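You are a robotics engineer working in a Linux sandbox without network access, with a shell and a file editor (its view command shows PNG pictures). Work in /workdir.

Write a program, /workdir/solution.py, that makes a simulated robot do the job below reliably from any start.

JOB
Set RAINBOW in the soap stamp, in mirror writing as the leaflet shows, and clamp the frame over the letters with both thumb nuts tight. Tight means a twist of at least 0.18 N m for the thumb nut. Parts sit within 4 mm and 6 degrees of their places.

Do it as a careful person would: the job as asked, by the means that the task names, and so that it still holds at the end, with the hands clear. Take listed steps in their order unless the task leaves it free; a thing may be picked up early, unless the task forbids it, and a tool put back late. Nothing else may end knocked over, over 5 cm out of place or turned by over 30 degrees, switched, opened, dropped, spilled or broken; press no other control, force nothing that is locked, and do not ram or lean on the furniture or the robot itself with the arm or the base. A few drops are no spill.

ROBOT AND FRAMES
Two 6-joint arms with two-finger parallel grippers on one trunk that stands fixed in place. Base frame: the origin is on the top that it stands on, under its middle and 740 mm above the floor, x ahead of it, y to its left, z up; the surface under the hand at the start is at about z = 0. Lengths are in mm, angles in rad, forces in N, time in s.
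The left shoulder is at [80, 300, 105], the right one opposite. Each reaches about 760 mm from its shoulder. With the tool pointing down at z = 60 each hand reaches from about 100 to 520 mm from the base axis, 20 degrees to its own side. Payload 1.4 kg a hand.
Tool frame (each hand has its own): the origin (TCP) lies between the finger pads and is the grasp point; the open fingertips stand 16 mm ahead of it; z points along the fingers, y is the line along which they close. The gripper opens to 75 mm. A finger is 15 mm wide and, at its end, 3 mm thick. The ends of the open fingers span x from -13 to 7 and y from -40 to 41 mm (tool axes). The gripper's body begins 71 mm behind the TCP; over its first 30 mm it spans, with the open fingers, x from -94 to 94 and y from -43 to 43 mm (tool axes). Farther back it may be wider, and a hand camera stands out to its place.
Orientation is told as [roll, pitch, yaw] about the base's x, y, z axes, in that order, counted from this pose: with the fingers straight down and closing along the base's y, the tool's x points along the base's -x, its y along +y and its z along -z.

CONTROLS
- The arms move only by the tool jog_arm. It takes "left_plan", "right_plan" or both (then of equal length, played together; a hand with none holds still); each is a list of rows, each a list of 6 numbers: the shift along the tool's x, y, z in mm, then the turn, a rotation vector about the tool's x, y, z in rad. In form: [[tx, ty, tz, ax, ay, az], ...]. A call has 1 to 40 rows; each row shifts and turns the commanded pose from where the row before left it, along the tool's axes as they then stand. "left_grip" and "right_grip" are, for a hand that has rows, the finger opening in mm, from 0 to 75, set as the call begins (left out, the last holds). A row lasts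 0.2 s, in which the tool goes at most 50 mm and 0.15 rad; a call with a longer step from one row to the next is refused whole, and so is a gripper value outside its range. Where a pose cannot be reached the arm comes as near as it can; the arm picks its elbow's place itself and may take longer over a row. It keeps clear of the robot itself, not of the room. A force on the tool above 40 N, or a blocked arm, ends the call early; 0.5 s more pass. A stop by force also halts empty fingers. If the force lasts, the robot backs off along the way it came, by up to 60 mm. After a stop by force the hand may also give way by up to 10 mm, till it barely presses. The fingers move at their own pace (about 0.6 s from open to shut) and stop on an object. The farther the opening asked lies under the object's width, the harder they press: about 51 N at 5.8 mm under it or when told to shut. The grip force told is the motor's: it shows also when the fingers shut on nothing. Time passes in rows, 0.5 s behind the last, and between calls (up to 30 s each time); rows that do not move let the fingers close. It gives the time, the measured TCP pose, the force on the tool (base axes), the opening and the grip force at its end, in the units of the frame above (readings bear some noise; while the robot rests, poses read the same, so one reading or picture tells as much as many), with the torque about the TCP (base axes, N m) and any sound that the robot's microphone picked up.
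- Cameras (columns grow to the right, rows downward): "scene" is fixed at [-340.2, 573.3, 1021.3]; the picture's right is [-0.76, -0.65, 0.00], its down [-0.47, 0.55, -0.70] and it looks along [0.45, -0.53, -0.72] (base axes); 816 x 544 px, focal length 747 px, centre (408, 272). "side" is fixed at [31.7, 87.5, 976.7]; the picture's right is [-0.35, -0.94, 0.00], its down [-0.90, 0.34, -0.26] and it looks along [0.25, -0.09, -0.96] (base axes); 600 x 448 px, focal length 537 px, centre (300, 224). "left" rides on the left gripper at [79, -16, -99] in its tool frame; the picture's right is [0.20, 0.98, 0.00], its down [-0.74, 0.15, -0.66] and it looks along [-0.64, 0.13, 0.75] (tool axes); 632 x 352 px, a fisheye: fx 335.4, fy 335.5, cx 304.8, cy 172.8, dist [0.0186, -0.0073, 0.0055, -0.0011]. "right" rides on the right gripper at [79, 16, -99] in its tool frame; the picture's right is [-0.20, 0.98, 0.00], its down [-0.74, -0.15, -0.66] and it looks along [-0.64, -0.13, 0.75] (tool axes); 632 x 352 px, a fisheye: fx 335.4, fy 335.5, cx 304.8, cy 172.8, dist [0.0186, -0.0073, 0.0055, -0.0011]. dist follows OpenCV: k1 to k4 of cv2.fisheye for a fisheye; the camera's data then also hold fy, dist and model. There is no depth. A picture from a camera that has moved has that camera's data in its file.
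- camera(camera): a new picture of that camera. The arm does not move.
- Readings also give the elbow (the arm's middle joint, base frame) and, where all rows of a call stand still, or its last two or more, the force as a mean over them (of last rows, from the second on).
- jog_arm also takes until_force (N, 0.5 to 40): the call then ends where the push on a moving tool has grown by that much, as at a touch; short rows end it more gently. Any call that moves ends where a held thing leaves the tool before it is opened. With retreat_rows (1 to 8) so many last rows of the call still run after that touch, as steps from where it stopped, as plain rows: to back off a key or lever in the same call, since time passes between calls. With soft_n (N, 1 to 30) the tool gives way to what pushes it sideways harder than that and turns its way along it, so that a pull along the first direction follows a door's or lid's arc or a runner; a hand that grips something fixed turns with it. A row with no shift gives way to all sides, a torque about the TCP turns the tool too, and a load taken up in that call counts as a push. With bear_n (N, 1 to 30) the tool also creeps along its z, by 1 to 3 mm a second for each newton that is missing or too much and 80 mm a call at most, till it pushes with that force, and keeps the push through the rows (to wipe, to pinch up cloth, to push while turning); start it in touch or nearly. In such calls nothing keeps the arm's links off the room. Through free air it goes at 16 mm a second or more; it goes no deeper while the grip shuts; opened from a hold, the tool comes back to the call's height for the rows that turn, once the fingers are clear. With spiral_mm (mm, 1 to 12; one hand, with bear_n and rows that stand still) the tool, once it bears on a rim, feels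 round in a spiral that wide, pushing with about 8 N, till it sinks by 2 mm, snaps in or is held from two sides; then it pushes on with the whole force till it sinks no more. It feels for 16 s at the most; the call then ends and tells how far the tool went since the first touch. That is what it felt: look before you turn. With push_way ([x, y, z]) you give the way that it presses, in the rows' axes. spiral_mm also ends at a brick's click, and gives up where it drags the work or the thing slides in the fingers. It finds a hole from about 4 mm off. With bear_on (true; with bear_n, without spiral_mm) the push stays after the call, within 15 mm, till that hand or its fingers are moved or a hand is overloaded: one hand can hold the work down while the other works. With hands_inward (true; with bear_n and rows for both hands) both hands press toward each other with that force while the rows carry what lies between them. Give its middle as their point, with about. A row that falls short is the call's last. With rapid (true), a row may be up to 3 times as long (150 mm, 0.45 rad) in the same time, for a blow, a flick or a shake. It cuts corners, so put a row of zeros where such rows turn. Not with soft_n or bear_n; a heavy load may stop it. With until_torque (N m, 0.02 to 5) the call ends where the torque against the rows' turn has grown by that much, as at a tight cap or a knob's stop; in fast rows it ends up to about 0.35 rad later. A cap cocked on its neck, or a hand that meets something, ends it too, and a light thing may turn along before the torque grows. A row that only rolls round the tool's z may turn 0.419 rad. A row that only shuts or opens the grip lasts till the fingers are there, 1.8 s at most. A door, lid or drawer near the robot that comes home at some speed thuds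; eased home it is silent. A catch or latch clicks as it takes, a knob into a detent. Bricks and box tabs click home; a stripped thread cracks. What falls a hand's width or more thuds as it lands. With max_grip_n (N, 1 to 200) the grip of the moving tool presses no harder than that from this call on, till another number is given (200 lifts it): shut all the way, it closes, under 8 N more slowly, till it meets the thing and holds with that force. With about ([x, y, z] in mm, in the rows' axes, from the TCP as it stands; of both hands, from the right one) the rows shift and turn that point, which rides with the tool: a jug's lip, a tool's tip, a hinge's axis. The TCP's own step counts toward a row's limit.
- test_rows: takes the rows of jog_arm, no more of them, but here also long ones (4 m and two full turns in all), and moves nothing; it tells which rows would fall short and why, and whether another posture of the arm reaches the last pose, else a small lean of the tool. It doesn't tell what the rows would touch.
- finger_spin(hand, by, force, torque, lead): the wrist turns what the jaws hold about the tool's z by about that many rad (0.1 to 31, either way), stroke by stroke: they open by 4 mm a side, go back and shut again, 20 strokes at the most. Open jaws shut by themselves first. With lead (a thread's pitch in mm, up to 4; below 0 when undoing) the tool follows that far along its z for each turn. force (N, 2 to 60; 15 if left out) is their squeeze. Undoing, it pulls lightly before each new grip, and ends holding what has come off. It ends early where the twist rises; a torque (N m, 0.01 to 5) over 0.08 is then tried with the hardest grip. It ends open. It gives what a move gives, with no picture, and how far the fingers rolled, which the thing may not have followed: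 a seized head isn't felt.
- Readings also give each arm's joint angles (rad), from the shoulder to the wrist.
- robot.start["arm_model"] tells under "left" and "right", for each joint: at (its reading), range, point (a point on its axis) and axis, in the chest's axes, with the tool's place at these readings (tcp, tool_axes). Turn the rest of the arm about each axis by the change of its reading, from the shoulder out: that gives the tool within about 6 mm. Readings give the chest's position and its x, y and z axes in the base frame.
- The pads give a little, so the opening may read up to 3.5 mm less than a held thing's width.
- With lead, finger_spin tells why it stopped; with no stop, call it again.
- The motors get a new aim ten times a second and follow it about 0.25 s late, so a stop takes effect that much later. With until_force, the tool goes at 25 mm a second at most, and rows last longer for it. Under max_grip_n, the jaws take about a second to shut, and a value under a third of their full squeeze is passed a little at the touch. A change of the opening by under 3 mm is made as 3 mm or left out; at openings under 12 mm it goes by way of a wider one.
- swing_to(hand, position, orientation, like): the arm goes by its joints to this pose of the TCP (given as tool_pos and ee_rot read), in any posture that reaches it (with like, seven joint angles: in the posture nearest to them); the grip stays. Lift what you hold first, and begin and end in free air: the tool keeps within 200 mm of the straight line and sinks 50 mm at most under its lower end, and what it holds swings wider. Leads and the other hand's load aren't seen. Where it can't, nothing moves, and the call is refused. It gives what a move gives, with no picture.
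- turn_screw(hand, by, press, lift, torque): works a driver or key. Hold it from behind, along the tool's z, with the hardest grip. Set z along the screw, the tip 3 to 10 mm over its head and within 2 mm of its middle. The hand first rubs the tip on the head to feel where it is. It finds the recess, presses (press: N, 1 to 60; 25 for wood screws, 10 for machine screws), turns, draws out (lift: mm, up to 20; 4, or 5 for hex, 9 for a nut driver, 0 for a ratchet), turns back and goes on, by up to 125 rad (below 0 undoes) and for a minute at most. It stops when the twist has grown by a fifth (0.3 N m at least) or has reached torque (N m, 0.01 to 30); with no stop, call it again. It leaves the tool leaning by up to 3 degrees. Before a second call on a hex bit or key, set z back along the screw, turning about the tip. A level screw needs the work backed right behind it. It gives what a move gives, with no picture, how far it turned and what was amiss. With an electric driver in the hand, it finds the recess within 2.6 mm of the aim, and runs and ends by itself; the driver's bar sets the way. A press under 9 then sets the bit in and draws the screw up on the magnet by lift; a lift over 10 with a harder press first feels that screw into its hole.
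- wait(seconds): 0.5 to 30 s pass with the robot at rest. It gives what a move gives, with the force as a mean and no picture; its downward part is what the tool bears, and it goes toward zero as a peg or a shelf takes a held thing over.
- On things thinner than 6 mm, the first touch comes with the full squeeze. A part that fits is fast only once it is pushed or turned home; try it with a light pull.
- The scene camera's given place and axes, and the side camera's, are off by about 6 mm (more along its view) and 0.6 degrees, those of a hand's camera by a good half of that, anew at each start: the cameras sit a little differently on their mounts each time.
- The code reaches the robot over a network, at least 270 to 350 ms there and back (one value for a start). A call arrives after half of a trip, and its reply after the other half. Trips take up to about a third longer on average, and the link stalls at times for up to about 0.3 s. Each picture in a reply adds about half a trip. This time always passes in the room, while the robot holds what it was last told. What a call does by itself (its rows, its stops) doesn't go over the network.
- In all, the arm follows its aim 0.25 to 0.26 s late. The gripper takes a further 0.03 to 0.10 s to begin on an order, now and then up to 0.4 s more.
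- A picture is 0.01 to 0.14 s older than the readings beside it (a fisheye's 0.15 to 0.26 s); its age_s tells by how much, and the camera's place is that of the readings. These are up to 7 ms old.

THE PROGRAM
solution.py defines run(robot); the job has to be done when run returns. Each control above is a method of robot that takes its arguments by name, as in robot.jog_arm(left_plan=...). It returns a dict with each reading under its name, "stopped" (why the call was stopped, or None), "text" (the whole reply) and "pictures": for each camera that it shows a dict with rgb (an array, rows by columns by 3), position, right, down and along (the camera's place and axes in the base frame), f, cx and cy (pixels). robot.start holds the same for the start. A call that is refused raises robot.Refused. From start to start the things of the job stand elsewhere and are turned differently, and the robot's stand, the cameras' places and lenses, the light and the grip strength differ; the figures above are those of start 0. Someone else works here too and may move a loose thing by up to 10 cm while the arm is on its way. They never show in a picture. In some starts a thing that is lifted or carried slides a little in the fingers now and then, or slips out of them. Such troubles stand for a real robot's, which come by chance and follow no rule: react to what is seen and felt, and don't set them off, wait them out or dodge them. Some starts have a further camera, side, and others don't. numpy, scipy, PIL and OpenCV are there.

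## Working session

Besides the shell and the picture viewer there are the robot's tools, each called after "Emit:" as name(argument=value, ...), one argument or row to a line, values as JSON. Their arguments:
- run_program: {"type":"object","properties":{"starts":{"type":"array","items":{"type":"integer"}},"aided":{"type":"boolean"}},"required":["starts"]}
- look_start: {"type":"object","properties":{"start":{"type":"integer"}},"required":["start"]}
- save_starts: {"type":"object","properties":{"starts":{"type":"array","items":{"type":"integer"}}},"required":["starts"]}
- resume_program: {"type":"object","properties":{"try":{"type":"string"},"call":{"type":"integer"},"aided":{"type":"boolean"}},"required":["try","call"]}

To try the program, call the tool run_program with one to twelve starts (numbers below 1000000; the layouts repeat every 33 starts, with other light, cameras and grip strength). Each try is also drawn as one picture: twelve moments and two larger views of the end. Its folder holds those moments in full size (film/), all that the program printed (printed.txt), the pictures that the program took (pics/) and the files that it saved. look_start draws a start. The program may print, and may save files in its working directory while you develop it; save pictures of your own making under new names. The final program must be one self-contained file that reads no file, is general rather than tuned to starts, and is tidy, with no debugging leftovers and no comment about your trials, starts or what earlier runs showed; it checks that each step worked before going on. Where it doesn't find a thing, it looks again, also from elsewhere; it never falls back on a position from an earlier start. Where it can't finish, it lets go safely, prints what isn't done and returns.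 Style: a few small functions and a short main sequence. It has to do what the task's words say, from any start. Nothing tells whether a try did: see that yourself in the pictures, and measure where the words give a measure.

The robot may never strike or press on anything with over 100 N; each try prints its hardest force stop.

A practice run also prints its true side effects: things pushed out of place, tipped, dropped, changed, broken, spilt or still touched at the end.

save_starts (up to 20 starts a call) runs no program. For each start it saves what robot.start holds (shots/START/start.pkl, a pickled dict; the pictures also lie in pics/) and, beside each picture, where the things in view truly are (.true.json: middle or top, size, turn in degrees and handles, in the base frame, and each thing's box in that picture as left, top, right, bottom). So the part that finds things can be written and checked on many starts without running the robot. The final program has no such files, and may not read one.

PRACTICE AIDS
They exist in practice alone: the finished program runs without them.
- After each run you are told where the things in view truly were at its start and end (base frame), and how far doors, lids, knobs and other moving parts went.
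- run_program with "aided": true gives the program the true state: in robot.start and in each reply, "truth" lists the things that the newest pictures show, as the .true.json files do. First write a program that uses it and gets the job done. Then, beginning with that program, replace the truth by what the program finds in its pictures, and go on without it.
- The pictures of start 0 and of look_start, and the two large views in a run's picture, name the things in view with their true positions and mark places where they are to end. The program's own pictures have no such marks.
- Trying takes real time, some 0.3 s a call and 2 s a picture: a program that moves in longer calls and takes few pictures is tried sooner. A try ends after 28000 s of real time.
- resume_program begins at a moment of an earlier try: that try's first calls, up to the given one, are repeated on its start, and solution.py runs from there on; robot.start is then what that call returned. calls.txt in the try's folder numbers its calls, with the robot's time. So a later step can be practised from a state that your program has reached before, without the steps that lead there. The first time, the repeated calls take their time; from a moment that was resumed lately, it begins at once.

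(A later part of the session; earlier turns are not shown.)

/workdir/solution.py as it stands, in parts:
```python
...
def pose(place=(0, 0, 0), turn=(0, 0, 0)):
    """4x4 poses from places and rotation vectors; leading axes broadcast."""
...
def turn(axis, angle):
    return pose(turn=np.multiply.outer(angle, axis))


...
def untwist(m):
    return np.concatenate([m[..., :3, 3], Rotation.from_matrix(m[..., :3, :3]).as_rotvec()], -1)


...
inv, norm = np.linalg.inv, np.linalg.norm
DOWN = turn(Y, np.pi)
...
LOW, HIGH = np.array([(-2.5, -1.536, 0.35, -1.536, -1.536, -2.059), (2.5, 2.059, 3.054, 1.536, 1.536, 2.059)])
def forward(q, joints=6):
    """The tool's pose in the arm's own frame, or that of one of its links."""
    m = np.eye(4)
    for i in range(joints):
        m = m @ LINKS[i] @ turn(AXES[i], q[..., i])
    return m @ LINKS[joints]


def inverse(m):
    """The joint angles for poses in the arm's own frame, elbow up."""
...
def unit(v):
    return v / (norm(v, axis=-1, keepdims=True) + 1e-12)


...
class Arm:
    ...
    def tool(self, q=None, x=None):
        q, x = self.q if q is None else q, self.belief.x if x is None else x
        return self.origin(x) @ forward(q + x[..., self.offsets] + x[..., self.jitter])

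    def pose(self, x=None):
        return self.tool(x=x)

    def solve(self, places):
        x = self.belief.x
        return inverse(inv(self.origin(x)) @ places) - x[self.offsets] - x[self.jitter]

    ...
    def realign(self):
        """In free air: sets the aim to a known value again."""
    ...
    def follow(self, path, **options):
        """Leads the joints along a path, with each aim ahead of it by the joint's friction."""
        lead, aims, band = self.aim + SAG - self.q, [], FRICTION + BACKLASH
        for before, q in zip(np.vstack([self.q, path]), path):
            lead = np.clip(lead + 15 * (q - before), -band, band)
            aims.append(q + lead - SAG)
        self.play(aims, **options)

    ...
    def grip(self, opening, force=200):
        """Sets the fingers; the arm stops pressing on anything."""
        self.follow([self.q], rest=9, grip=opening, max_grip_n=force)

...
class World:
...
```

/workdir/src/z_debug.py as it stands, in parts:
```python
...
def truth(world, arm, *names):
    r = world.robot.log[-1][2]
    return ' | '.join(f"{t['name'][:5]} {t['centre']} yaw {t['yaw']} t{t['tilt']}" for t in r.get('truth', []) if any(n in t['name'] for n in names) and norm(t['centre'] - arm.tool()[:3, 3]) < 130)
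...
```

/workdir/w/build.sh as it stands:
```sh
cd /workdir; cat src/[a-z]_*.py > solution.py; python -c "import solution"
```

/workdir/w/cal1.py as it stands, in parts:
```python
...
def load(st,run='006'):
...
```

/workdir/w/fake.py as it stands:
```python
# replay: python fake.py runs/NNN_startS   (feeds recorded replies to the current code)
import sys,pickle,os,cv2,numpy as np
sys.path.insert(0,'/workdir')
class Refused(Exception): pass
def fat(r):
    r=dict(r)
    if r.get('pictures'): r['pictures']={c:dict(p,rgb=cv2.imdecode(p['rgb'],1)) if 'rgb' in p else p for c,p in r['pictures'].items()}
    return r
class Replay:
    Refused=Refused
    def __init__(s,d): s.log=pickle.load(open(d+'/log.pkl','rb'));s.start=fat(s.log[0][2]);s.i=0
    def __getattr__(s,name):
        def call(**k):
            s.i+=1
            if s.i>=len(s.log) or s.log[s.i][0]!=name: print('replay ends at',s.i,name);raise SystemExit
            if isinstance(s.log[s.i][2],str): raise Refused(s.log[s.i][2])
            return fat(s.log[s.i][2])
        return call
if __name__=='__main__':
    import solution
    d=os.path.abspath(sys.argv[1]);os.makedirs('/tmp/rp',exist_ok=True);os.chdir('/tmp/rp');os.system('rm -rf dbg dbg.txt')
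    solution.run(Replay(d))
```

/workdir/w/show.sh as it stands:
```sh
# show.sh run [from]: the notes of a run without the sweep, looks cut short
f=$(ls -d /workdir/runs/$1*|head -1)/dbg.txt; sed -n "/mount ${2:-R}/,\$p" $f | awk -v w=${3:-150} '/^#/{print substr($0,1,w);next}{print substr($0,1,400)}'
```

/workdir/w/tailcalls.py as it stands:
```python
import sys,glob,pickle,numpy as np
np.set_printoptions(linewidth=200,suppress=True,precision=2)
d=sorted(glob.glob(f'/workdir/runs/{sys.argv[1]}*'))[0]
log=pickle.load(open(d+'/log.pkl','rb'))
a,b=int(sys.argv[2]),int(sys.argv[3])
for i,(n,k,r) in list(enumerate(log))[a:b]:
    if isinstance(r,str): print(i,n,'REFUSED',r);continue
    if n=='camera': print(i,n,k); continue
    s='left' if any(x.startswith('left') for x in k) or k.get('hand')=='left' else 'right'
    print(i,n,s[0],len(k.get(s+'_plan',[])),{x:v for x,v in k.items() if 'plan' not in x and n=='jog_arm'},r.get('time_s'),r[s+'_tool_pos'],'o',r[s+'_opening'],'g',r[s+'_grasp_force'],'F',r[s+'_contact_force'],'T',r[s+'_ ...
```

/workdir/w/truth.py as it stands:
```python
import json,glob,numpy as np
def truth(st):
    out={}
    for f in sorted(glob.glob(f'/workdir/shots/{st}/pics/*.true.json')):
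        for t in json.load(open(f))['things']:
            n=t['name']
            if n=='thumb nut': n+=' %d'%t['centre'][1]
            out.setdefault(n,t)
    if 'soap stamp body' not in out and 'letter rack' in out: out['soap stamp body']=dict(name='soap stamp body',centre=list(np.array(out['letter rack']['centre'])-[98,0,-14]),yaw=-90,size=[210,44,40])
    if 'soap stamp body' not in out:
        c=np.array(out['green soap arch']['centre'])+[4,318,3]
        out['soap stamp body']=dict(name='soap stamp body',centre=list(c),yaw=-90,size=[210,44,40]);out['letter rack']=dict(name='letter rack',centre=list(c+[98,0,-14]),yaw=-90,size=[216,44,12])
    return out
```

```bash
cd /workdir; for s in 1 2 7 9; do echo "=== $s"; grep "^after" runs/030_start$s/dbg.txt | cut -c1-230; done; sh w/show.sh 030_start7 frame 0 | grep -v '^$' | sed 's/thumb//g;s/\.0\b//g' | awk '/felt/{printf "%s/%s ", $2,$3; next}{print}' | cut -c1-260
```

```text
=== 1
after R True [-0.21 -0.59 -0.   -0.   -0.01 -0.01]
after A True [-0.1  -0.83 -0.    0.   -0.02 -0.01]
after I True [ 0.33  0.29 -0.01  0.   -0.01 -0.02]
after N True [-0.73 -0.05  0.01  0.    0.02  0.03]
after B True [ 0.13  0.42 -0.   -0.    0.01  0.02]
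after O True [-1.07  0.42  0.02 -0.    0.05  0.02]
after W True [-0.36 -0.06  0.01 -0.    0.05  0.06]
after R True [-0.69 -0.31 -0.01 -0.    0.02  0.01]
after A True [-0.49 -0.41 -0.02 -0.    0.   -0.01]
after I False [-0. -0. -0. -0. -0. -0.]
=== 2
after R True [ 0.53 -0.29 -0.01  0.   -0.03  0.02]
after A True [ 0.31  0.96  0.01  0.   -0.01 -0.01]
after I True [ 1.97 -0.17  0.04 -0.   -0.09 -0.  ]
after N True [ 0.31  1.08  0.    0.   -0.01 -0.01]
after B True [ 0.51  1.08  0.01  0.   -0.01  0.  ]
after O True [-0.51 -0.79  0.01 -0.    0.   -0.  ]
after W True [-2.62  0.59  0.1   0.    0.12 -0.01]
after R True [-1.8   0.34  0.01 -0.   -0.01 -0.01]
after A True [ 0.89 -0.55  0.01 -0.    0.01 -0.01]
after I True [ 0.21  0.02  0.1  -0.   -0.12  0.01]
after N True [ 0.42 -0.35 -0.01 -0.    0.02  0.02]
after B True [-0.57 -0.11 -0.01 -0.   -0.03 -0.01]
after O True [ 0.68  0.73 -0.01  0.   -0.01  0.02]
after W True [-0.67 -0.66  0.   -0.    0.    0.01]
after frame True [ 1.25 -0.07 -1.22  0.02  0.    0.  ]
after nut 1 True [-1.02  0.27  0.13 -0.02  0.04  0.  ]
=== 7
after R True [-3.55 -1.08  0.03  0.    0.08  0.01]
after A True [ 0.75  0.7   0.   -0.    0.01 -0.  ]
after I True [-0.08 -0.04  0.    0.    0.03  0.01]
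after N True [-0.84 -1.1  -0.01 -0.    0.01 -0.02]
after B True [ 0.29  0.01 -0.   -0.    0.01 -0.04]
after O True [-1.    1.11 -0.01  0.    0.02 -0.01]
after W True [ 1.1   0.28  0.   -0.   -0.    0.05]
after R True [-1.1  -0.24  0.   -0.    0.03 -0.01]
after A True [-0.91  0.03 -0.01 -0.    0.01 -0.01]
after I True [-0.82 -0.17 -0.01 -0.    0.01  0.01]
after N True [ 0.62  0.36 -0.    0.    0.03 -0.01]
after B True [-0.77  0.12 -0.02 -0.    0.   -0.02]
after O True [-0.22 -0.67  0.01 -0.   -0.04  0.01]
after W True [ 3.76  0.1   0.02  0.   -0.06  0.  ]
after frame True [-0.63 -0.18 -0.64  0.02 -0.    0.  ]
after nut 1 True [-0.78 -0.21  0.55 -0.04  0.06  0.  ]
after nut 2 True [-0.54  0.44 -0.07  0.02  0.01 -0.  ]
=== 9
after R True [ 1.02 -0.24 -0.01  0.05  0.   -3.14]
after R True [ 0.02 -0.    0.   -0.   -0.02 -0.02]
after A True [ 0.8  -0.56 -0.01  0.   -0.01 -0.02]
after I True [ 0.48  0.26  0.02 -0.    0.01  0.  ]
after N True [-2.31 -0.85  0.05 -0.    0.09 -0.02]
after B True [-1.03  0.72  0.03 -0.    0.06  0.06]
after O True [ 0.47  0.   -0.01  0.   -0.01 -0.02]
after W True [ 0.52 -0.02 -0.02  0.   -0.   -0.02]
after R True [-0.57  0.12  0.   -0.   -0.04  0.02]
after A False [-0. -0. -0. -0. -0. -0.]
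==== mount frame at call 294
plan frame right 2 direct cost=4.3 direct=4.3 least=3.9 tool=[[0, 0, -1], [-0, 0, 18]]
grip frame [-0.84  1.55 -0.21 -0.   -0.    0.  ] [2.2, -0.8, 9.7]
hold frame 39.2 [ 0.46  0.16  1.71 -0.01  0.01  0.  ]
hold frame 39.2 [ 0.68 -0.08  2.8  -0.02 -0.01 -0.  ]
hooked [-0.43  2.05 17.55 -0.    0.   -0.  ]
hold frame 39.2 [ 0.07 -0.18  3.2  -0.02 -0.   -0.  ]
studs [-0.01  0.8  11.    0.   -0.    0.  ]
shaken [ 0.52  0.42  9.9  -0.01  0.   -0.  ]
pressed [ 0.14  1.03 -0.33 -0.   -0.    0.  ] [-0.5, 1.3, 5.4]
after frame True [-0.63 -0.18 -0.64  0.02 -0.    0.  ]
==== mount nut 1 at call 323
plan nut 1 right 52 direct cost=1.9 direct=1.9 least=1.6 tool=[[-0, -0, -1], [0, 0, 18]]
grip nut 1 [ 0.38  0.05 -0.71 -0.   -0.    0.  ] [1.6, 3.6, 7.4]
hold nut 1 24.9 [ 1.09  0.05 -1.5   0.01 -0.02  0.  ]
hold nut 1 24.9 [ 0.93  0.15 -1.4   0.01 -0.03  0.  ]
on stud 2.7183425056386454
dropped -0.03416742736546752
after nut 1 True [-0.78 -0.21  0.55 -0.04  0.06  0.  ]
==== mount nut 2 at call 343
plan nut 2 left 12 direct cost=1.8 direct=1.8 least=1.6 tool=[[0, 0, -1], [-0, -0, 18]]
grip nut 2 [-0.27 -0.85  0.76  0.    0.   -0.01] [1.8, 0.7, 11]
hold nut 2 23.8 [ 0.84  0.04 -1.87  0.   -0.01 -0.  ]
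hold nut 2 23.8 [ 0.82  0.08 -1.84  0.   -0.01 -0.  ]
on stud 3.0072367819828827
dropped 0.1196272092215338
after nut 2 True [-0.54  0.44 -0.07  0.02  0.01 -0.  ]
stroke nut 1 right 36 [87.34  0.14 38.18] clamp [216, -39, 27] yaw 90 t0 |  [216, -127, 43] yaw -51 t0
0.07/23.8 stroke nut 1 right 35 [87.86  0.19 37.15] clamp [216, -39, 27] yaw 90 t0 |  [216, -128, 42] yaw 67 t0
0.08/23.8 stroke nut 1 right 35 [87.58  0.04 36.23] clamp [216, -38, 27] yaw 90 t0 |  [216, -127, 41] yaw -174 t0
0.04/24.6 stroke nut 1 right 35 [87.94  0.11 35.57] clamp [216, -39, 27] yaw 90 t0 |  [216, -128, 41] yaw -53 t0
0.08/23.8 stroke nut 1 right 35 [87.53  0.06 34.94] clamp [216, -38, 27] yaw 90 t0 |  [216, -127, 40] yaw 74 t0
0.08/24.6 stroke nut 1 right 35 [87.56  0.18 34.78] clamp [216, -38, 27] yaw 90 t0 |  [216, -127, 39] yaw -166 t0
0.07/24.4 stroke nut 1 right 35 [87.98  0.05 33.77] clamp [216, -39, 27] yaw 90 t0 |  [216, -128, 39] yaw -43 t0
0.09/23.8 stroke nut 1 right 35 [87.88  0.01 32.85] clamp [216, -39, 27] yaw 90 t0 |  [216, -128, 38] yaw 76 t0
0.06/24.6 stroke nut 2 right 34 [-88.51  -0.04  37.93] clamp [216, -38, 27] yaw 90 t0 |  [217, 49, 43] yaw 73 t0
0.07/23.8 stroke nut 2 right 34 [-88.05   0.06  37.11] clamp [216, -38, 27] yaw 90 t0 |  [217, 49, 42] yaw -157 t0
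0.06/24.6 stroke nut 2 right 34 [-88.    -0.1   36.22] clamp [216, -38, 27] yaw 89 t0 |  [217, 49, 41] yaw -27 t0
0.06/23.8 stroke nut 2 right 34 [-87.93  -0.03  35.81] clamp [216, -38, 27] yaw 89 t0 |  [217, 49, 41] yaw 97 t0
0.09/24.6 stroke nut 2 right 34 [-87.88  -0.09  35.08] clamp [216, -38, 27] yaw 89 t0 |  [217, 49, 40] yaw -132 t0
0.13/24.4 stroke nut 2 right 34 [-87.83  -0.08  34.56] clamp [217, -38, 27] yaw 89 t0 |  [217, 49, 39] yaw -4 t0
0.06/23.8 stroke nut 2 right 34 [-87.98  -0.04  33.89] clamp [217, -38, 27] yaw 89 t0 |  [218, 49, 39] yaw 130 t0
0.11/24.6 stroke nut 2 right 34 [-87.91  -0.06  33.21] clamp [217, -38, 27] yaw 89 t0 |  [218, 49, 38] yaw -100 t0
0.07/24.1 stroke nut 2 right 34 [-87.84  -0.1   32.79] clamp [217, -38, 27] yaw 89 t0 |  [218, 49, 38] yaw 26 t0
0.09/24.6 stroke nut 1 right 35 [87.95 -0.04 32.42] clamp [217, -38, 27] yaw 89 t0 |  [217, -127, 37] yaw -164 t0
0.06/24.4 0.06/24.1 0.07/24.1 0.07/24.1 0.07/24.1 0.06/24.1 0.12/24.1 0.08/23.8 0.05/23.8 0.09/23.8 0.04/23.8 0.1/23.8 0.05/23.8 0.12/23.8 0.09/23.8 0.06/23.8 0.14/23.8 stroke nut 2 right 34 [-87.71  -0.09  32.39] clamp [217, -38, 27] yaw 89 t0 |  [218, 49, 37
0.06/24.4 0.08/24.4 0.09/24.4 0.12/24.4 0.12/24.4 0.07/24.4 0.13/24.4 0.16/24.4 0.21/24.4 0.26/24.4 0.25/24.4 0.33/24.4 0.42/24.4 0.51/24.6 stroke nut 1 right 35 [87.92 -0.   32.14] clamp [216, -38, 27] yaw 89 t0 |  [216, -127, 37] yaw -37 t0
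0.37/24.6 0.43/24.6 0.45/24.6 0.18/24.4 0.5/23.8 stroke nut 2 right 34 [-87.91   0.12  31.15] clamp [216, -38, 27] yaw 89 t0 |  [218, 49, 36] yaw -36 t0
0.61/24.4 stroke nut 1 right 35 [87.96  0.03 31.95] clamp [216, -38, 27] yaw 89 t0 |  [216, -127, 37] yaw -78 t0
0.53/24.1 
```

```bash
cd /workdir; grep -n "O\b" runs/030_start28/dbg.txt | cut -c1-330 | head -30; echo; grep -n "O\b" runs/030_start11/dbg.txt | cut -c1-330 | head -40
```

```text
9:#8 c25 look r [ 224. -303.  170.] []: ?rack[215,-267].43 ?I[346,-274]L.53 ?I[357,-270]L.50 ?I[331,-325]L.41 ?A[284,-432]L.49 A!! .51m.41/.84/.21/0 ?A[303,-428]L.44 ?A[310,-444].39 ?O[220,-425]L.53 O!! .53m.52/1/.41/5 ?O[220,-425]L.52 O!! .53m.52/1/.41/5 ?O[236,-438]L.51 O!! .35m.43/1/.50/0 ?O[224,-432].47 O!! .40m.39/1/.35/1 ?
10:#9 c27 look r [ 174. -403.  174.] []: ?A[290,-417]L.56 A!! .59m.54/1/.37/0 ?A[283,-434]L.53 A!! .54m.49/1/.43/0 ?A[281,-486]L.41 ?A[297,-487]L.39 ?O[197,-433]L.59 O!! .57m.57/1/.58/5 ?O[223,-424]L.48 O!! .42m.48/1/.28/3 ?O[199,-440].48 O .34m.49/1/.65/3
20:#20 c51 look l [226. 300. 176.] []: ?O[126,345].73 O .69m.69/.97/.84/0 W .76m.74/1/.76/3 [+.65] ?A[285,430].57 ?nut 2[213,459].77 nut 2 .81m.76/1/.95/1
69:#40 c154 look r [211. 163.  88.] ['N', 'stamp']: N .88m.79/.97/.82/1 stamp .90m.54/.25/.63/10 frame .91m.53/.21/.97/6 rack .58m.62/.66/1/8 B .73m.73/1/.86/9 [+.55] O .69m.66/1/.79/5 W .76m.69/1/.77/3 [+1.46] nut 1 .69m.69/1/.95/1
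71:#41 c156 look r [211. 163.  66.] ['N', 'stamp']: N .86m.75/.87/.78/0 stamp .93m.54/.25/.72/2 frame .94m.56/.26/.93/1 rack .53m.62/.76/1/1 B .80m.78/1/.91/2 [+.88] O .78m.59/.64/.85/1 W .77m.68/.96/.78/2 [+1.71] nut 1 .65m.66/1/.91/2
89:==== mount O at call 185
90:trouble no way to take O
91:trouble no way to take O
92:trouble no way to take O
93:trouble no way to take O
94:trouble no way to take O
95:trouble no way to take O
96:trouble no way to take O
97:trouble no way to take O

10:#9 c26 look r [ 179. -405.  171.] []: ?I[301,-380]L.43 ?I[291,-420]L.41 ?I[307,-369]L.39 ?I[308,-416]L.39 ?O[165,-527]L.59 O!! .52m.55/1/.53/6 ?O[154,-544]L.54 O!! .39m.42/1/.30/8 ?O[165,-533].51 O!! .21m.30/1/.32/6 ?O[183,-530].45
12:#12 c34 look l [311.  79. 169.] []: fingers!! .16m.41/.96/.91/4 stamp .79m.53/.40/.46/7 rack .67m.58/.52/.81/11 R .56m.61/1/.85/7 [+.48] ?N[276,209].67 N .71m.65/.82/.88/1 ?nut 2[456,66].49 nut 2!! .27m.45/1/.80/1 ?O[103,222].61 ?O[108,220]L.52 O!! .55m.48/.82/.51/0
19:#19 c48 look l [250. 351. 175.] []: ?I[311,255]L.38 ?O[112,219].60 ?O[120,218]L.51
62:#37 c123 look l [210.  21.  83.] ['A']: stamp .96m.81/.74/.96/4 frame .93m.66/.39/.92/3 rack .49m.55/.63/1/3 ?rack[261,63].58 ?rack[261,37].52 A .75m.73/1/.82/1 [+7.31] I .92m.76/.77/.72/19 W .86m.77/.98/.85/4 ?O[112,224].63 ?O[118,210]L.58 ?O[119,210]L.58
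132:==== mount O at call 274
141:#73 c292 look r [ 218. -341.  173.] []: ?O[170,-532]L.60 O .37m.47/.97/.60/1
142:trouble no way to take O
143:trouble no way to take O
144:trouble no way to take O
145:trouble no way to take O
146:trouble no way to take O
147:trouble no way to take O
148:trouble no way to take O
149:trouble no way to take O
```

```bash
cd /workdir; cat w/relook.py w/mont.py; python - <<'E'
import cv2,glob,numpy as np
def g(r,n): return cv2.imread(glob.glob(f'/workdir/runs/{r}/dbg/{n:03d}_*')[0])
a=np.vstack([g('030_start11',19),g('030_start28',20)])
cv2.imwrite('/workdir/w/a.png',a)
ch=[cv2.imread(sorted(glob.glob(f'/workdir/runs/{r}/dbg/*chart*'))[1]) for r in('030_start11','030_start28')]
cv2.imwrite('/workdir/w/b.png',np.vstack(ch))
E
```

```text
# relook.py run n1 n2 ...  : redo single looks with the current code from the recorded state
import sys,pickle,os,glob
sys.path.insert(0,'/workdir')
from fake import *
import solution as S
def setup(run):
    d=glob.glob(f'/workdir/runs/{int(run):03d}_*')[0] if run.isdigit() else '/workdir/runs/'+run
    R=Replay(d);states,mounts=pickle.load(open(d+'/states.pkl','rb'))
    return R,S.World(R),{s[0]:s for s in states},mounts
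def restore(R,w,st):
    n,call,side,wanted,state=st
    S.set_state(w,state);R.i=call;S.DBG['n']=n;S.DBG['calls']=call
    return [a for a in w.arms if a.side==side][0],[t for t in w.things if t.name in wanted]
if __name__=='__main__':
    R,w,states,_=setup(sys.argv[1]);os.makedirs('/tmp/rl',exist_ok=True);os.chdir('/tmp/rl');os.system('rm -rf dbg dbg.txt')
    S.dprint=lambda *a:print(' '.join(map(str,a))[:260])
    for n in sys.argv[2:]:
        arm,wanted=restore(R,w,states[int(n)])
        v=S._look(w,arm,*wanted)
        for t in wanted:
            if t.holder is arm: print('   hold',S.untwist(t.local()@S.grasps(t.shape)[0][t.grasp]))
            elif t.holder: print('   in stamp',S.untwist(t.local()))
            else: print('  ',S.show(t))
import sys,cv2,numpy as np,os
# mont.py out cols scale files...
out,cols,s=sys.argv[1],int(sys.argv[2]),float(sys.argv[3])
ims=[]
for f in sys.argv[4:]:
    im=cv2.imread(f); im=cv2.resize(im,None,fx=s,fy=s,interpolation=cv2.INTER_CUBIC if s>=1 else cv2.INTER_AREA)
    cv2.putText(im,os.path.basename(f)[:-4],(4,14),0,0.5,(0,255,255),1); ims.append(im)
H=max(i.shape[0] for i in ims);W=max(i.shape[1] for i in ims)
ims=[cv2.copyMakeBorder(i,0,H-i.shape[0],0,W-i.shape[1],0) for i in ims]
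while len(ims)%cols: ims.append(np.zeros_like(ims[0]))
cv2.imwrite(out,np.vstack([np.hstack(ims[i:i+cols]) for i in range(0,len(ims),cols)]))
```

View /workdir/w/a.png

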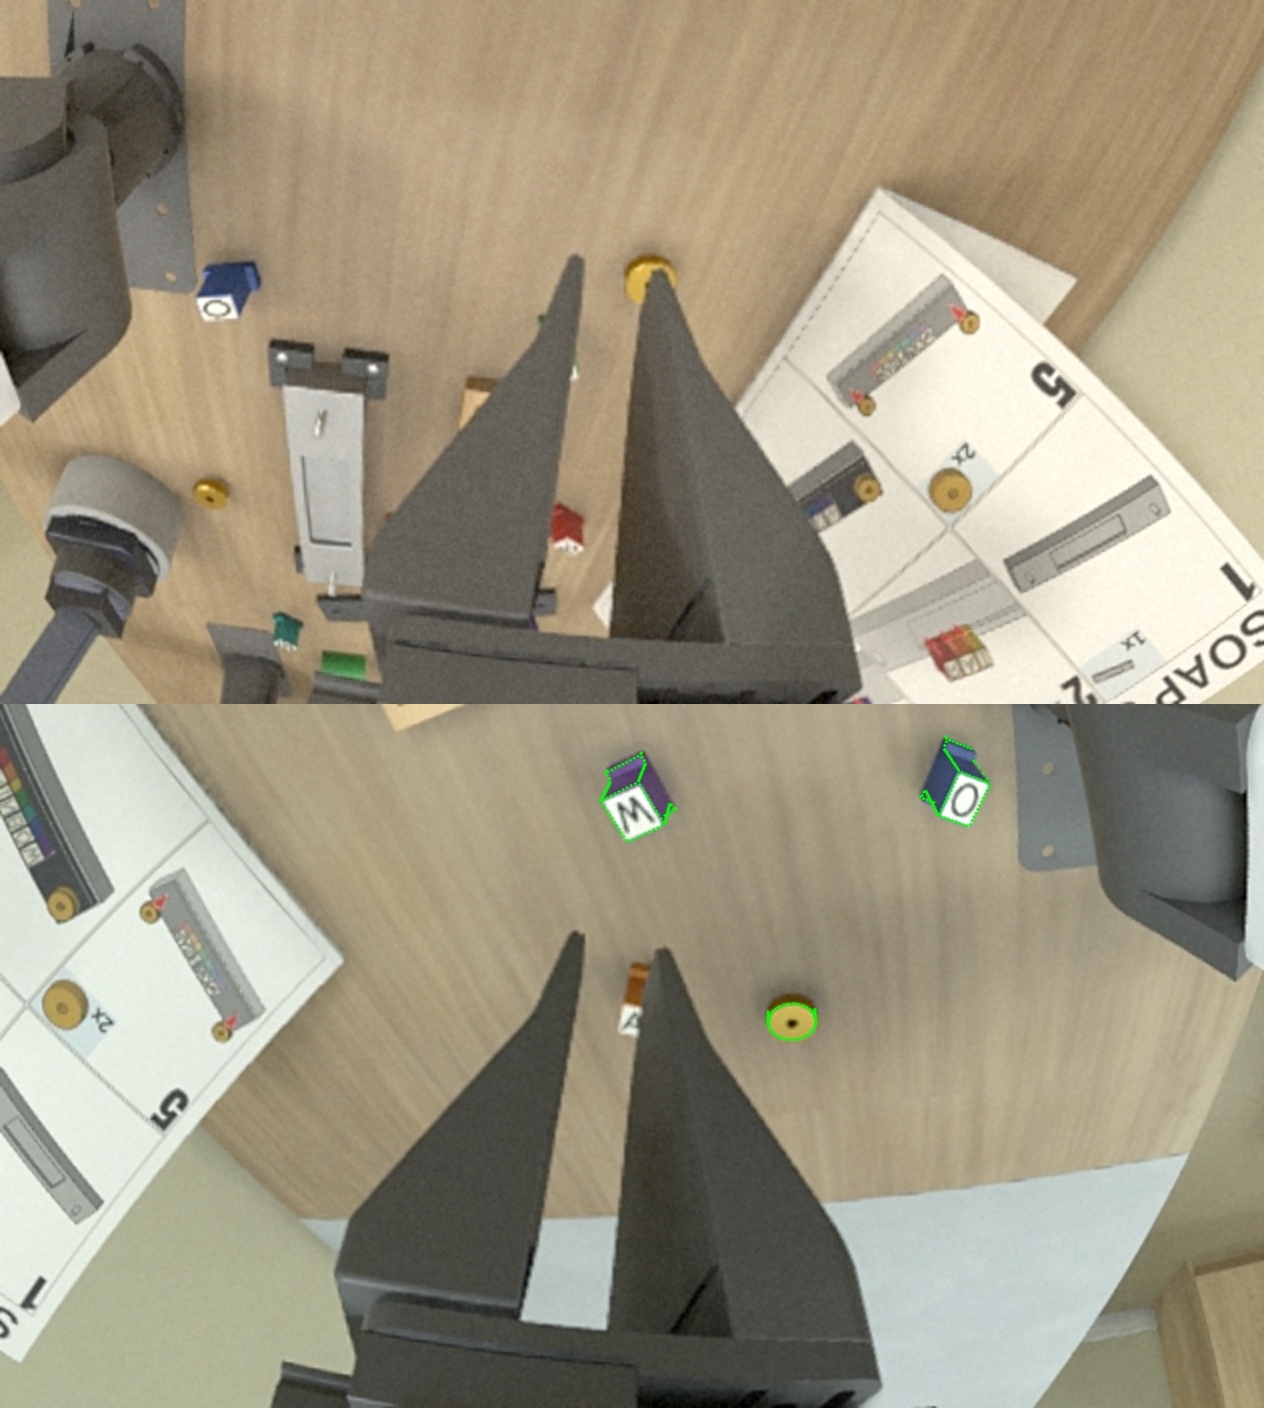

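View /workdir/w/b.png

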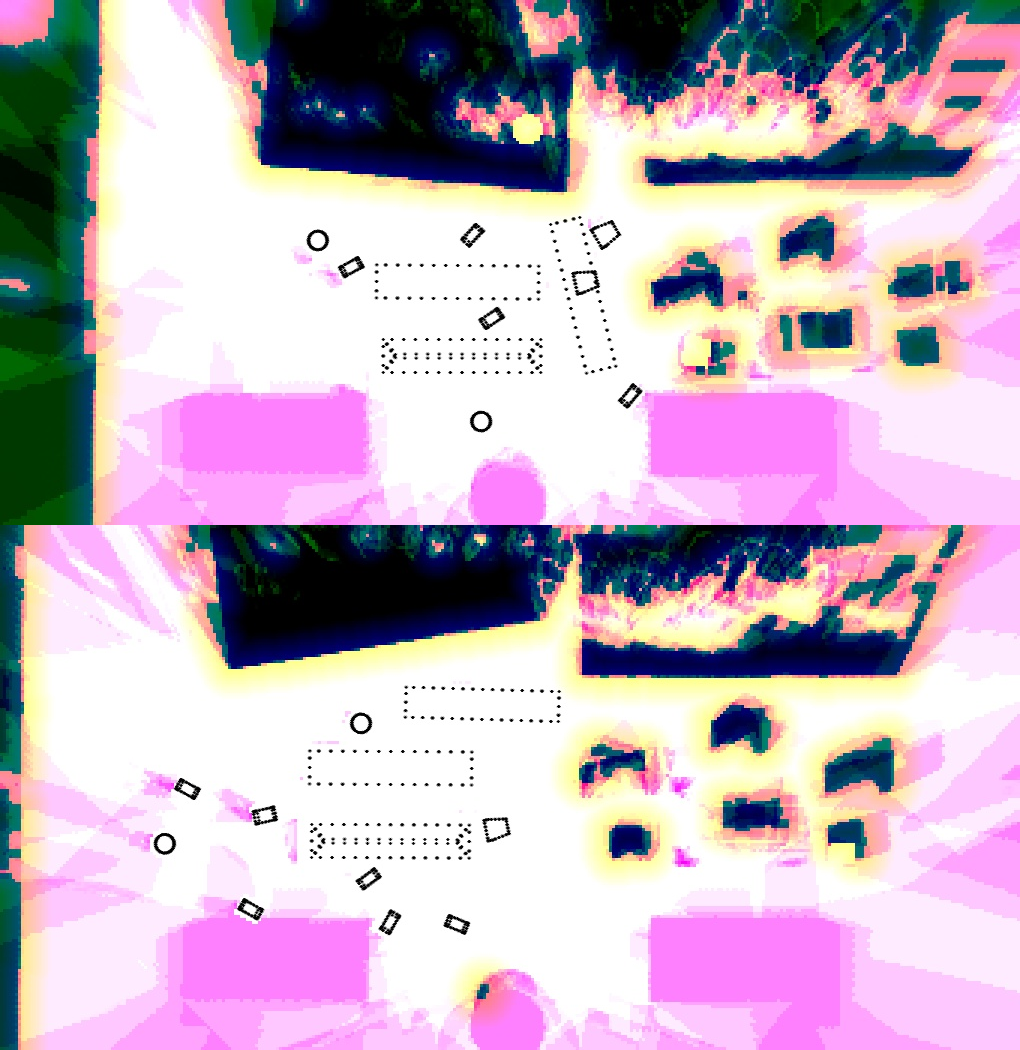

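```bash
cd /workdir; for f in t10 t11 t12 p1 p2 t7; do echo "--- $f"; cat w/$f.py | cut -c1-220; done; ls shots | wc -l; grep -h -B1 -A3 "short" runs/030_start2/dbg.txt | cut -c1-300 | head -30
```

```text
--- t10
# how far the tool (by readings) moves during the calls that shut the grip
import sys,pickle,glob,numpy as np
sys.path.insert(0,'/workdir');import solution as S
d=glob.glob(f'/workdir/runs/{int(sys.argv[1]):03d}_*')[0]
for c,side,q0,aim0,aims,q1,f,k,t in pickle.load(open(d+'/plays.pkl','rb')):
    if k.get('grip')==0: print(c,side[0],(S.forward(q1)[:3,3]-S.forward(q0)[:3,3]).round(1),'aim',((aims[-1]-aim0)*1e3).round(),f)
--- t11
# nearest approach of the hand model to the arm's own base axis, for plays that fell short or came near
import sys,pickle,glob,numpy as np
sys.path.insert(0,'/workdir');import solution as S
for d in sorted(sum([glob.glob(f'/workdir/runs/{int(a):03d}_*') for a in sys.argv[1:]],[])):
    log=pickle.load(open(d+'/log.pkl','rb'))
    for c,side,q0,aim0,aims,q1,f,k,t in pickle.load(open(d+'/plays.pkl','rb')):
        short='short by' in log[c][2]['text']
        P=S.carry(S.forward(q1 if short else aims[-1]),S.hand_points(40));P=P[P[:,2]<80]
        if not len(P): continue
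        r=np.hypot(P[:,0],P[:,1]);i=r.argmin()
        if short or r[i]<72: print(d[-11:],c,'SHORT' if short else '',round(r[i],1),P[i].round(),(q1 if short else aims[-1]).round(2))
--- t12
import sys,pickle,numpy as np,itertools
sys.path.insert(0,'/workdir');import solution as S
o=pickle.load(open('/workdir/runs/024_start0/reach.pkl','rb'))
D=[(S.pose(105*S.Z)@P,'body' in t) for P,t in o if 'joint' not in t and 'posture of the arm reaches' not in t]
for q in ([1.15,-.44,2.57,.97,.03,-.79],[1.13,-.42,2.56,.97,.03,-.72],[1.2,-.49,2.61,.99,.02,-1.08],[1.24,-.25,2.52,.98,.13,-.63],[1.3,-.05,2.43,1.02,.19,-.49]):
    D.append((S.pose(102*S.Z)@S.forward(np.array(q)),True))
H=S.hand_points(40);y=np.array([d[1] for d in D]);Pts=np.array([S.carry(d[0],H) for d in D])
def plate(hx,hy,h,m=slice(None)): P=Pts[:,m];return np.maximum(np.maximum(abs(P[...,0])-hx,abs(P[...,1])-hy),P[...,2]-h).min(1)<0
def cyl(r,h,m=slice(None)): P=Pts[:,m];return np.maximum(np.hypot(P[...,0],P[...,1])-r,P[...,2]-h).min(1)<0
best=[]
PL={k:plate(*k) for k in itertools.product((38,46,54,62,70),(102,110,118,126,134),(10,20,30,45,60,75,90))}
CY={k:cyl(*k) for k in itertools.product((48,56,64),(125,190))}
CA={k:cyl(*k,H[:,0]>50) for k in itertools.product((0,64,72,80),(125,150,190))}
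for a,b,c in itertools.product(PL,CY,CA):
    pr=PL[a]|CY[b]|CA[c];best.append(((y&~pr).sum()*2+(~y&pr).sum(),(y&~pr).sum(),(~y&pr).sum(),pr[-5:].sum(),a,b,c))
for b in sorted(best)[:5]:print(*b)
print('---')
for b in [b for b in sorted(best) if b[-1][0]==0 and b[3]==5][:5]:print(*b)
--- p1
import pickle
BAND=np.array([9,17,17,19,20,15])*1e-3
LOG=[]
class A:
    def __init__(s,robot,h):
        s.r=robot;s.h=h;s.sg=1 if h=='right' else -1;s.base=pose((60,-300*s.sg,105));s.read(robot.start);s.cmd=s.q.copy()
    def read(s,r):
        M=pose(r[s.h+'_tool_pos'],Rotation.from_euler('xyz',r[s.h+'_ee_rot']).as_rotvec())@DOWN
        s.q=inverse(inv(s.base)@M);s.M=M;s.last=r
        if 'short' in r['text'] or r['stopped']: print(r['text'])
    def swing(s,q):
        M=s.base@forward(q);g=s.sg
        s.read(s.r.swing_to(hand=s.h,position=M[:3,3].tolist(),orientation=Rotation.from_matrix((M@DOWN)[:3,:3]).as_euler('xyz').tolist(),like=[g*q[0],q[1],0,q[2],q[3],np.pi/2+g*q[4],g*q[5]]));s.cmd=q.copy()
    def play(s,C,still=2,**k):
        P=forward(np.vstack([s.cmd,C]));rows=untwist(inv(P[:-1])@P[1:]).tolist()+[[0]*6]*still
        for i in range(0,len(rows),40): r=s.r.jog_arm(**{s.h+'_plan':rows[i:i+40]},**k)
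        s.cmd=C[-1].copy();s.read(r)
    def follow(s,Q,still=2,band=BAND):
        d=(s.cmd-s.q);C=[];p=s.q
        for q in Q:
            d=np.clip(d+(q-p)*15,-band,band);p=q;C.append(q+d)
        s.play(np.array(C),still)
    def line(s,M,step=10,**k):
        n=int(np.ceil(max(1,norm(M[:3,3]-s.M[:3,3])/step,norm(untwist(inv(M)@s.M)[3:])/.07)))
        s.follow(inverse(inv(s.base)@between(s.M,M,n)),**k)
    def rep(s,M,tag):
        q=inverse(inv(s.base)@M)
        print(f'{tag:8s}',(s.M[:3,3]-M[:3,3]).round(1),'eq',((s.q-q)*1e3).round(0),'lag',((s.cmd-s.q)*1e3).round(0),s.last[s.h+'_contact_force'],s.last['time_s'])
def run(robot):
    np.set_printoptions(linewidth=200,suppress=True)
    a=A(robot,'right');rng=np.random.default_rng(0)
    H=pose((230,-100,90),Z*np.pi/2)@DOWN
    a.swing(inverse(inv(a.base)@pose((300,-250,120))@DOWN));a.line(H,30)
    for t in range(12):
        M=pose(rng.uniform(-1,1,3)*(40,60,15))@H@twist(rng.normal(size=6)*[0,0,0,.05,.05,.1])
        a.line(M,15);a.rep(M,'move')
        a.play(a.cmd[None],4);a.rep(M,'wait')
        q=inverse(inv(a.base)@M)
        if t%2:
            for i in range(3): a.follow([q]);a.rep(M,'fix')
        else:
            amp=np.linspace(1.6,.6,10)*(-1)**np.arange(10)
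            a.play(np.vstack([np.repeat(q+amp[:,None]*BAND*[1,1,-1,1,1,1],2,0),q]));a.rep(M,'dither')
    for d in ((1,0,0),(-1,0,0),(0,1,0),(0,-1,0),(0,0,-1),(0,0,1)):
        for i in range(5):
            M=pose(d)@M;a.line(M);a.rep(M,str(d).replace(' ',''))
--- p2
def run(robot):
    np.set_printoptions(linewidth=200,suppress=True,precision=0)
    b=Belief();a=Arm(robot,'right',b);rng=np.random.default_rng(0);a.realign()
    E=[];G=[];n=0
    for t in range(24):
        M=pose((rng.uniform(150,350),rng.uniform(-150,40),60),Z*rng.uniform(0,1.5))@DOWN
        a.follow(np.linspace(a.q,a.raised(M,45),14)[1:]);a.glide(M)
        q=a.raised(M,0);G.append(np.r_[(a.q-q)*1e3,(a.tool()-M)[:3,3]*10])
        a.settle(M);E.append(np.r_[(a.q-q)*1e3,(a.tool()-M)[:3,3]*10])
    for k,E in (('glide',G),('settle',E)): print(k,'mean',np.mean(E,0),'sd',np.std(E,0),'max',np.abs(E).max(0))
--- t7
from off import *
import core
core.note=lambda k,*a,**kw: print('  ',*a,kw) if k=='plan' else None
class R:
    def __init__(s,S): s.start=S
for st in map(int,sys.argv[1:]):
    w=World(R(start(st)));O=true_poses(st);print(st,O['stamp'][:2,3])
    for t in w.things: t.put(O[t.name],t.sigma);t.sure=True
    for b in w.blocks:
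        t0=time.time();print(b.name,b.middle().round(),end='');arm,g,place,d=plan(w,b,w.stamp.pose()@letter_slots(b),.6)
        if not d: b.put(place,b.sigma);plan(w,b,w.stamp.pose()@letter_slots(b),.6)
        b.put(letter_slots(b)[0],b.sigma,w.stamp)
    print(time.time()-t0)
40
```

```bash
cd /workdir; python - <<'E'
import pickle,collections,re
o=pickle.load(open('runs/024_start0/reach.pkl','rb'))
print(len(o)); c=collections.Counter(re.sub(r'[-\d.]+','#',t)[:330] for P,t in o)
for k,v in c.most_common(8): print(v,repr(k))
E
sed -n '/def probe/,/def _run/p' runs/024_start0/solution.py | cut -c1-240 | head -30; cat w/off.py | head -30; sh w/show.sh 030_start2 "nut 2" 200 | head -14 | cut -c1-250; python w/tailcalls.py 030_start2 378 392 | cut -c1-170
```

```text
245
81 'every row is in reach'
45 'right hand would fall short: row # (row #: joint # at its end (# is at the shoulder); short by # mm and # rad; another posture of the arm reaches the last pose)'
39 "right hand would fall short: row # (row #: the arm would meet the robot's body; short by # mm and # rad; no clear posture reaches the last pose from here; it does with the tool turned by [#, #, #] rad about the base axes)"
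26 'right hand would fall short: row # (row #: joint # at its end (# is at the shoulder); short by # mm and # rad; no clear posture reaches the last pose from here; it does with the tool turned by [#, #, #] rad about the base axes)'
24 'right hand would fall short: row # (row #: joint # at its end (# is at the shoulder); short by # mm and # rad; no clear posture reaches the last pose from here)'
20 "right hand would fall short: row # (row #: the arm would meet the robot's body; short by # mm and # rad; no clear posture reaches the last pose from here)"
10 "right hand would fall short: row # (row #: the arm would meet the robot's body; short by # mm and # rad; another posture of the arm reaches the last pose)"
def probe(world):
    arm = world.arms[0]; slot = pose((STUD, 0, 31))
    T = lambda: truth(world, arm, 'nut', 'body')
    path = stroke(world, arm, slot)
    arm.follow(path[::-1]); arm.glide(arm.tool(path[0])); arm.grip(0, 200)
    note('grip', arm.opening, arm.reply['right_grasp_force'], T())
    arm.follow(path[:16])
    last = 16
    for i in range(16, len(path), 2):
        arm.follow(path[i:i + 2], rest=3); last = i
        tq = arm.reply['right_ft_torque'][2]
        note(i * 5, f'lag {(arm.aim - arm.q)[5] * 1e3:.0f} tq {tq} op {arm.opening} F', arm.reply['right_contact_force'], T())
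        if tq > .62: break
    arm.grip(40); note('open', T())
    arm.follow(rise(arm, arm.q, 100))
    # reach limits near the base
    out = []
    rng = np.random.default_rng(1)
    start = forward(arm.aim)
    for i in range(330):
        r, a = rng.uniform(85, 190), rng.uniform(-0.6, 2.0)
        P = pose((r * np.cos(a), r * np.sin(a), rng.uniform(15, 45) - 105), rng.uniform(-np.pi, np.pi) * Z) @ turn(Y, rng.choice([0, 0, -.3, .3])) @ DOWN
        q = inverse(P)
        if min((q - LOW).min(), (HIGH - q).min()) < .03: continue
        rows = [untwist(inv(start) @ P).round(4).tolist()]
        try: t = world.robot.r.test_rows(right_plan=rows)['text']
        except world.robot.Refused as e: t = 'REF ' + str(e)
        out.append((P, t))
    pickle.dump(out, open('reach.pkl', 'wb'))

# offline harness: recorded pictures
from lib import *
import core,fake
NAMES={c+' letter block':l for l,(c,w) in LETTERS.items()};NAMES.update({'clamp frame':'frame','letter rack':'rack','soap stamp body':'stamp'})
def true_poses(st):
    O={};k=1
    for n,t in truth(st%33 if st>=40 else st).items():
        m=NAMES.get(n)
        if 'nut' in n: m=f'nut {k}';k+=1
        if m: O[m]=pose([*t['centre'][:2],0],Z*np.radians(t['yaw']))
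    return O
class Pics:
    def __init__(s,d):
        s.log=pickle.load(open(d+'/log.pkl','rb'));s.start=fake.fat(s.log[0][2]);s.views=pickle.load(open(d+'/views.pkl','rb'));s.st=int(d.split('start')[1])
    def camera(s,camera): return s.cur
    def each(s,w):
        for c,side,aim,op in s.views:
            arm=w.arms[side=='left'];arm.aim=aim;arm.opening=op;s.cur=fake.fat(s.log[c][2]);yield arm
==== mount nut 2 at call 389
plan nut 2 right 57 direct cost=2.0 direct=2.0 least=1.6 tool=[[-0.0, -0.0, -1.0], [0.0, 0.0, 18.0]]
   c390 jog_arm: None | the right forearm leant on something, up to 7 N
trouble the right arm was stopped: out of reach
plan nut 2 right 57 direct cost=2.0 direct=2.0 least=1.6 tool=[[-0.0, -0.0, -1.0], [0.0, 0.0, 18.0]]
   c391 jog_arm: None | the right forearm leant on something, up to 9 N
trouble the right arm was stopped: out of reach
plan nut 2 right 57 direct cost=2.3 direct=2.3 least=1.6 tool=[[-0.0, -0.0, -1.0], [0.0, 0.0, 18.0]]
   c392 jog_arm: None | the right forearm leant on something, up to 9 N
trouble the right arm was stopped: out of reach
plan nut 2 right 27 direct cost=2.2 direct=2.2 least=1.6 tool=[[-0.0, 0.0, -1.0], [0.0, -0.0, 18.0]]
   c393 jog_arm: None | the left forearm leant on something, up to 10 N
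trouble the right arm was stopped: out of reach
plan nut 2 right 27 direct cost=2.3 direct=2.3 least=1.6 tool=[[-0.0, 0.0, -1.0], [0.0, -0.0, 18.0]]
378 jog_arm r 9 {} 1262.1 [167.3, -134.7, 63.6] o 24.5 g 34.3 F [0.8, -1.5, 2.1] T [-0.02, 0.07, 0.05] q7 -0.157 
379 camera {'camera': 'right'}
380 jog_arm r 3 {} 1264.6 [163.7, -134.6, 59.1] o 24.5 g 34.6 F [1.3, -1.0, 1.9] T [0.01, 0.09, 0.03] q7 -0.141 
381 jog_arm r 3 {} 1266.1 [162.7, -135.6, 58.6] o 24.5 g 34.9 F [-0.3, -3.4, -1.3] T [0.06, 0.02, 0.03] q7 -0.141 
382 jog_arm r 3 {} 1267.5 [161.7, -135.9, 60.4] o 24.5 g 34.4 F [2.3, 0.1, -2.4] T [0.08, 0.06, 0.02] q7 -0.131 
383 jog_arm r 4 {} 1269.1 [163.5, -133.5, 60.0] o 24.5 g 34.8 F [-1.1, 0.2, -2.0] T [-0.07, -0.02, -0.04] q7 -0.141 
384 jog_arm r 10 {} 1271.9 [164.8, -134.7, 56.3] o 24.5 g 35.2 F [-0.5, 1.1, 10.2] T [-0.02, 0.0, 0.07] q7 -0.138 
385 jog_arm r 40 {} 1280.8 [168.4, -136.3, 54.3] o 23.9 g 31.1 F [4.2, 2.6, 2.6] T [-0.04, 0.22, 0.05] q7 -0.159 
386 jog_arm r 23 {} 1286.2 [169.2, -136.2, 53.6] o 24.1 g 31.6 F [3.0, 0.8, 10.4] T [0.05, 0.17, 0.04] q7 -0.162 
387 jog_arm r 10 {'max_grip_n': 200, 'right_grip': 39.0} 1289.1 [168.3, -136.7, 50.1] o 39.1 g 0.1 F [0.2, -0.1, 1.8] T [-0.02, 0.03, -0.02] q7 -0.162 
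388 jog_arm r 9 {} 1291.7 [168.4, -140.5, 101.2] o 39.1 g 0.0 F [-0.3, -0.2, -2.9] T [0.06, -0.01, -0.06] q7 -0.168 
389 camera {'camera': 'right'}
390 jog_arm r 40 {'right_grip': 39.0} 1301.9 [48.3, 73.5, 85.5] o 39.1 g 0.1 F [1.7, -9.6, -3.0] T [0.07, -0.04, -0.06] q7 -0.354 
391 jog_arm r 5 {} 1303.7 [48.4, 72.6, 85.9] o 39.1 g 0.1 F [0.4, -9.8, -3.6] T [0.05, -0.07, -0.06] q7 -0.354 
```

```bash
cd /workdir/w; cat > t13.py <<'E'
from off import *
for st in range(33):
    T=truth(st);out=[]
    for n,t in T.items():
        if 'letter block' in n or 'nut' in n or 'frame' in n:
            x,y,z=t['centre']
            d=np.hypot(max(abs(x-60)-54,0),max(abs(abs(y)-300)-112,0))
            if d<45 or np.hypot(x+30,y)<125: out.append(f"{n[:6]}({x:.0f},{y:.0f}) d{d:.0f} t{np.hypot(x+30,y):.0f}")
    print(st,len([n for n in T if 'letter block' in n or 'nut' in n or 'frame' in n]),out)
E
python t13.py; cat lib.py | head -30
```

```text
0 10 ['thumb (146,-212) d32 t276']
1 10 ['thumb (128,168) d24 t231']
2 10 ['thumb (94,-12) d176 t125', 'thumb (25,99) d89 t113']
3 10 ['yellow(157,-221) d43 t289']
4 10 ['thumb (12,-77) d111 t88']
5 10 ['orange(117,219) d3 t264']
6 10 ['orange(79,53) d135 t121']
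7 10 []
8 10 ['yellow(116,-162) d26 t218']
9 10 ['thumb (65,80) d108 t124']
10 10 ['yellow(83,146) d42 t185', 'thumb (151,257) d37 t314']
11 10 ['teal l(115,-164) d24 t219', 'blue l(116,217) d2 t262', 'thumb (81,35) d153 t116']
12 10 ['thumb (151,-177) d39 t253']
13 10 ['teal l(44,-96) d92 t121']
14 10 []
15 10 ['blue l(126,-179) d15 t237']
16 10 ['orange(149,286) d35 t337', 'thumb (64,178) d10 t201']
17 10 ['teal l(87,-21) d167 t119']
18 10 ['purple(102,-171) d17 t216']
19 10 []
20 10 []
21 10 ['green (137,-216) d23 t273', 'blue l(105,174) d14 t220']
22 10 []
23 10 ['orange(126,-148) d42 t215', 'blue l(149,-314) d35 t361']
24 10 ['orange(141,290) d27 t337', 'yellow(131,155) d37 t223', 'thumb (85,147) d41 t187']
25 10 []
26 10 ['teal l(123,222) d9 t270']
27 10 ['green (140,189) d26 t254', 'thumb (134,262) d20 t309']
28 10 ['red le(109,160) d28 t212', 'blue l(126,346) d12 t380']
29 10 ['thumb (127,238) d13 t285', 'thumb (57,-82) d106 t120']
30 10 []
31 10 ['teal l(142,-166) d36 t239']
32 10 ['purple(158,212) d44 t283']
import pickle,sys,os,glob,time
SRC=''.join(open(f).read() for f in sorted(glob.glob('/workdir/src/[a-y]_*.py')))
open('/workdir/w/core.py','w').write(SRC)
from core import *
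from truth import truth
np.set_printoptions(linewidth=200,suppress=True,precision=2)
def bgr(im,g=1.0): return np.clip(im[...,::-1].astype(float)*g,0,255).astype(np.uint8)
def sheet(ims,cols,out='/workdir/w/a.png'):
    ims=[i if i.ndim==3 else cv2.cvtColor(i,cv2.COLOR_GRAY2BGR) for i in ims];H=max(i.shape[0] for i in ims);W=max(i.shape[1] for i in ims)
    ims=[cv2.copyMakeBorder(i,0,H-i.shape[0],0,W-i.shape[1],0) for i in ims]
    while len(ims)%cols: ims.append(np.zeros_like(ims[0]))
    cv2.imwrite(out,np.vstack([np.hstack(ims[i:i+cols]) for i in range(0,len(ims),cols)]))
def start(st): return pickle.load(open(f'/workdir/shots/{st}/start.pkl','rb'))
PAL=np.array([(0,0,255),(0,140,255),(0,230,230),(0,200,0),(200,200,0),(255,50,0),(200,0,160),(120,200,255),(30,50,70),(0,0,0),(255,255,255),(110,90,90),(150,110,170)])
def classes(v): return np.clip(np.einsum('kij,kc->ijc',v.maps,PAL),0,255).astype(np.uint8)
def dots(im,px,c,s=1,r=12):
    for p in px:
        if np.abs(p).max()<3000: cv2.circle(im,(int(((p[0]+.5)*s-.5)*16),int(((p[1]+.5)*s-.5)*16)),r,c,-1,cv2.LINE_AA,4)
```

```bash
cd /workdir/w; cat > p_reach.py <<'E'

def _run(tap):
    import re
    world = World(tap); arm = world.arms[0]; arm.realign()
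    arm.follow(np.linspace(arm.q, np.array([.6, -.1, 1.7, 1.3, 0, 0]), 12)[1:], grip=34)
    rng = np.random.default_rng(1); out = []; t0 = time.time()
    while len(out) < 900:
        if len(out) == 750: arm.grip(20)
        a = rng.uniform(-.3, 2.0); r = rng.uniform(40, 150)
        tilt = rng.normal(0, .3, 2) * rng.choice([0, 1, 1])
        end = pose((r * np.cos(a), r * np.sin(a), rng.uniform(17, 40) - 105), (*tilt, 0)) @ turn(Z, rng.uniform(-np.pi, np.pi)) @ DOWN
        b = a + rng.normal(0, .5); way = np.array([np.cos(b), np.sin(b), rng.choice([0, 0, .5, 3])]); way = unit(way)
        P = pose(np.linspace(84, 0, 29)[:, None] * way) @ end
        q = inverse(P); ok = np.minimum(q - LOW, HIGH - q).min(1) > .02
        n = ok.argmin() if not ok.all() else len(ok)
        if n < 15: continue
        P, q = P[:n], q[:n]
        up = arm.solve(arm.tool(q[0]) * 1) * 0 + inverse(pose(40 * Z) @ P[0]).clip(LOW + .03, HIGH - .03)
        allp = np.vstack([forward(np.linspace(arm.aim, up, 9)), P])
        rows = untwist(inv(allp[:-1]) @ allp[1:]).round(5).tolist()
        try: t = tap.r.test_rows(right_plan=rows)['text']
        except tap.Refused as e: t = 'REF ' + str(e)
        out.append((P, t, arm.opening))
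    pickle.dump(out, open('reach.pkl', 'wb'))
E
sh build.sh; cat p_reach.py >> ../solution.py
```

```text
(no output)
```

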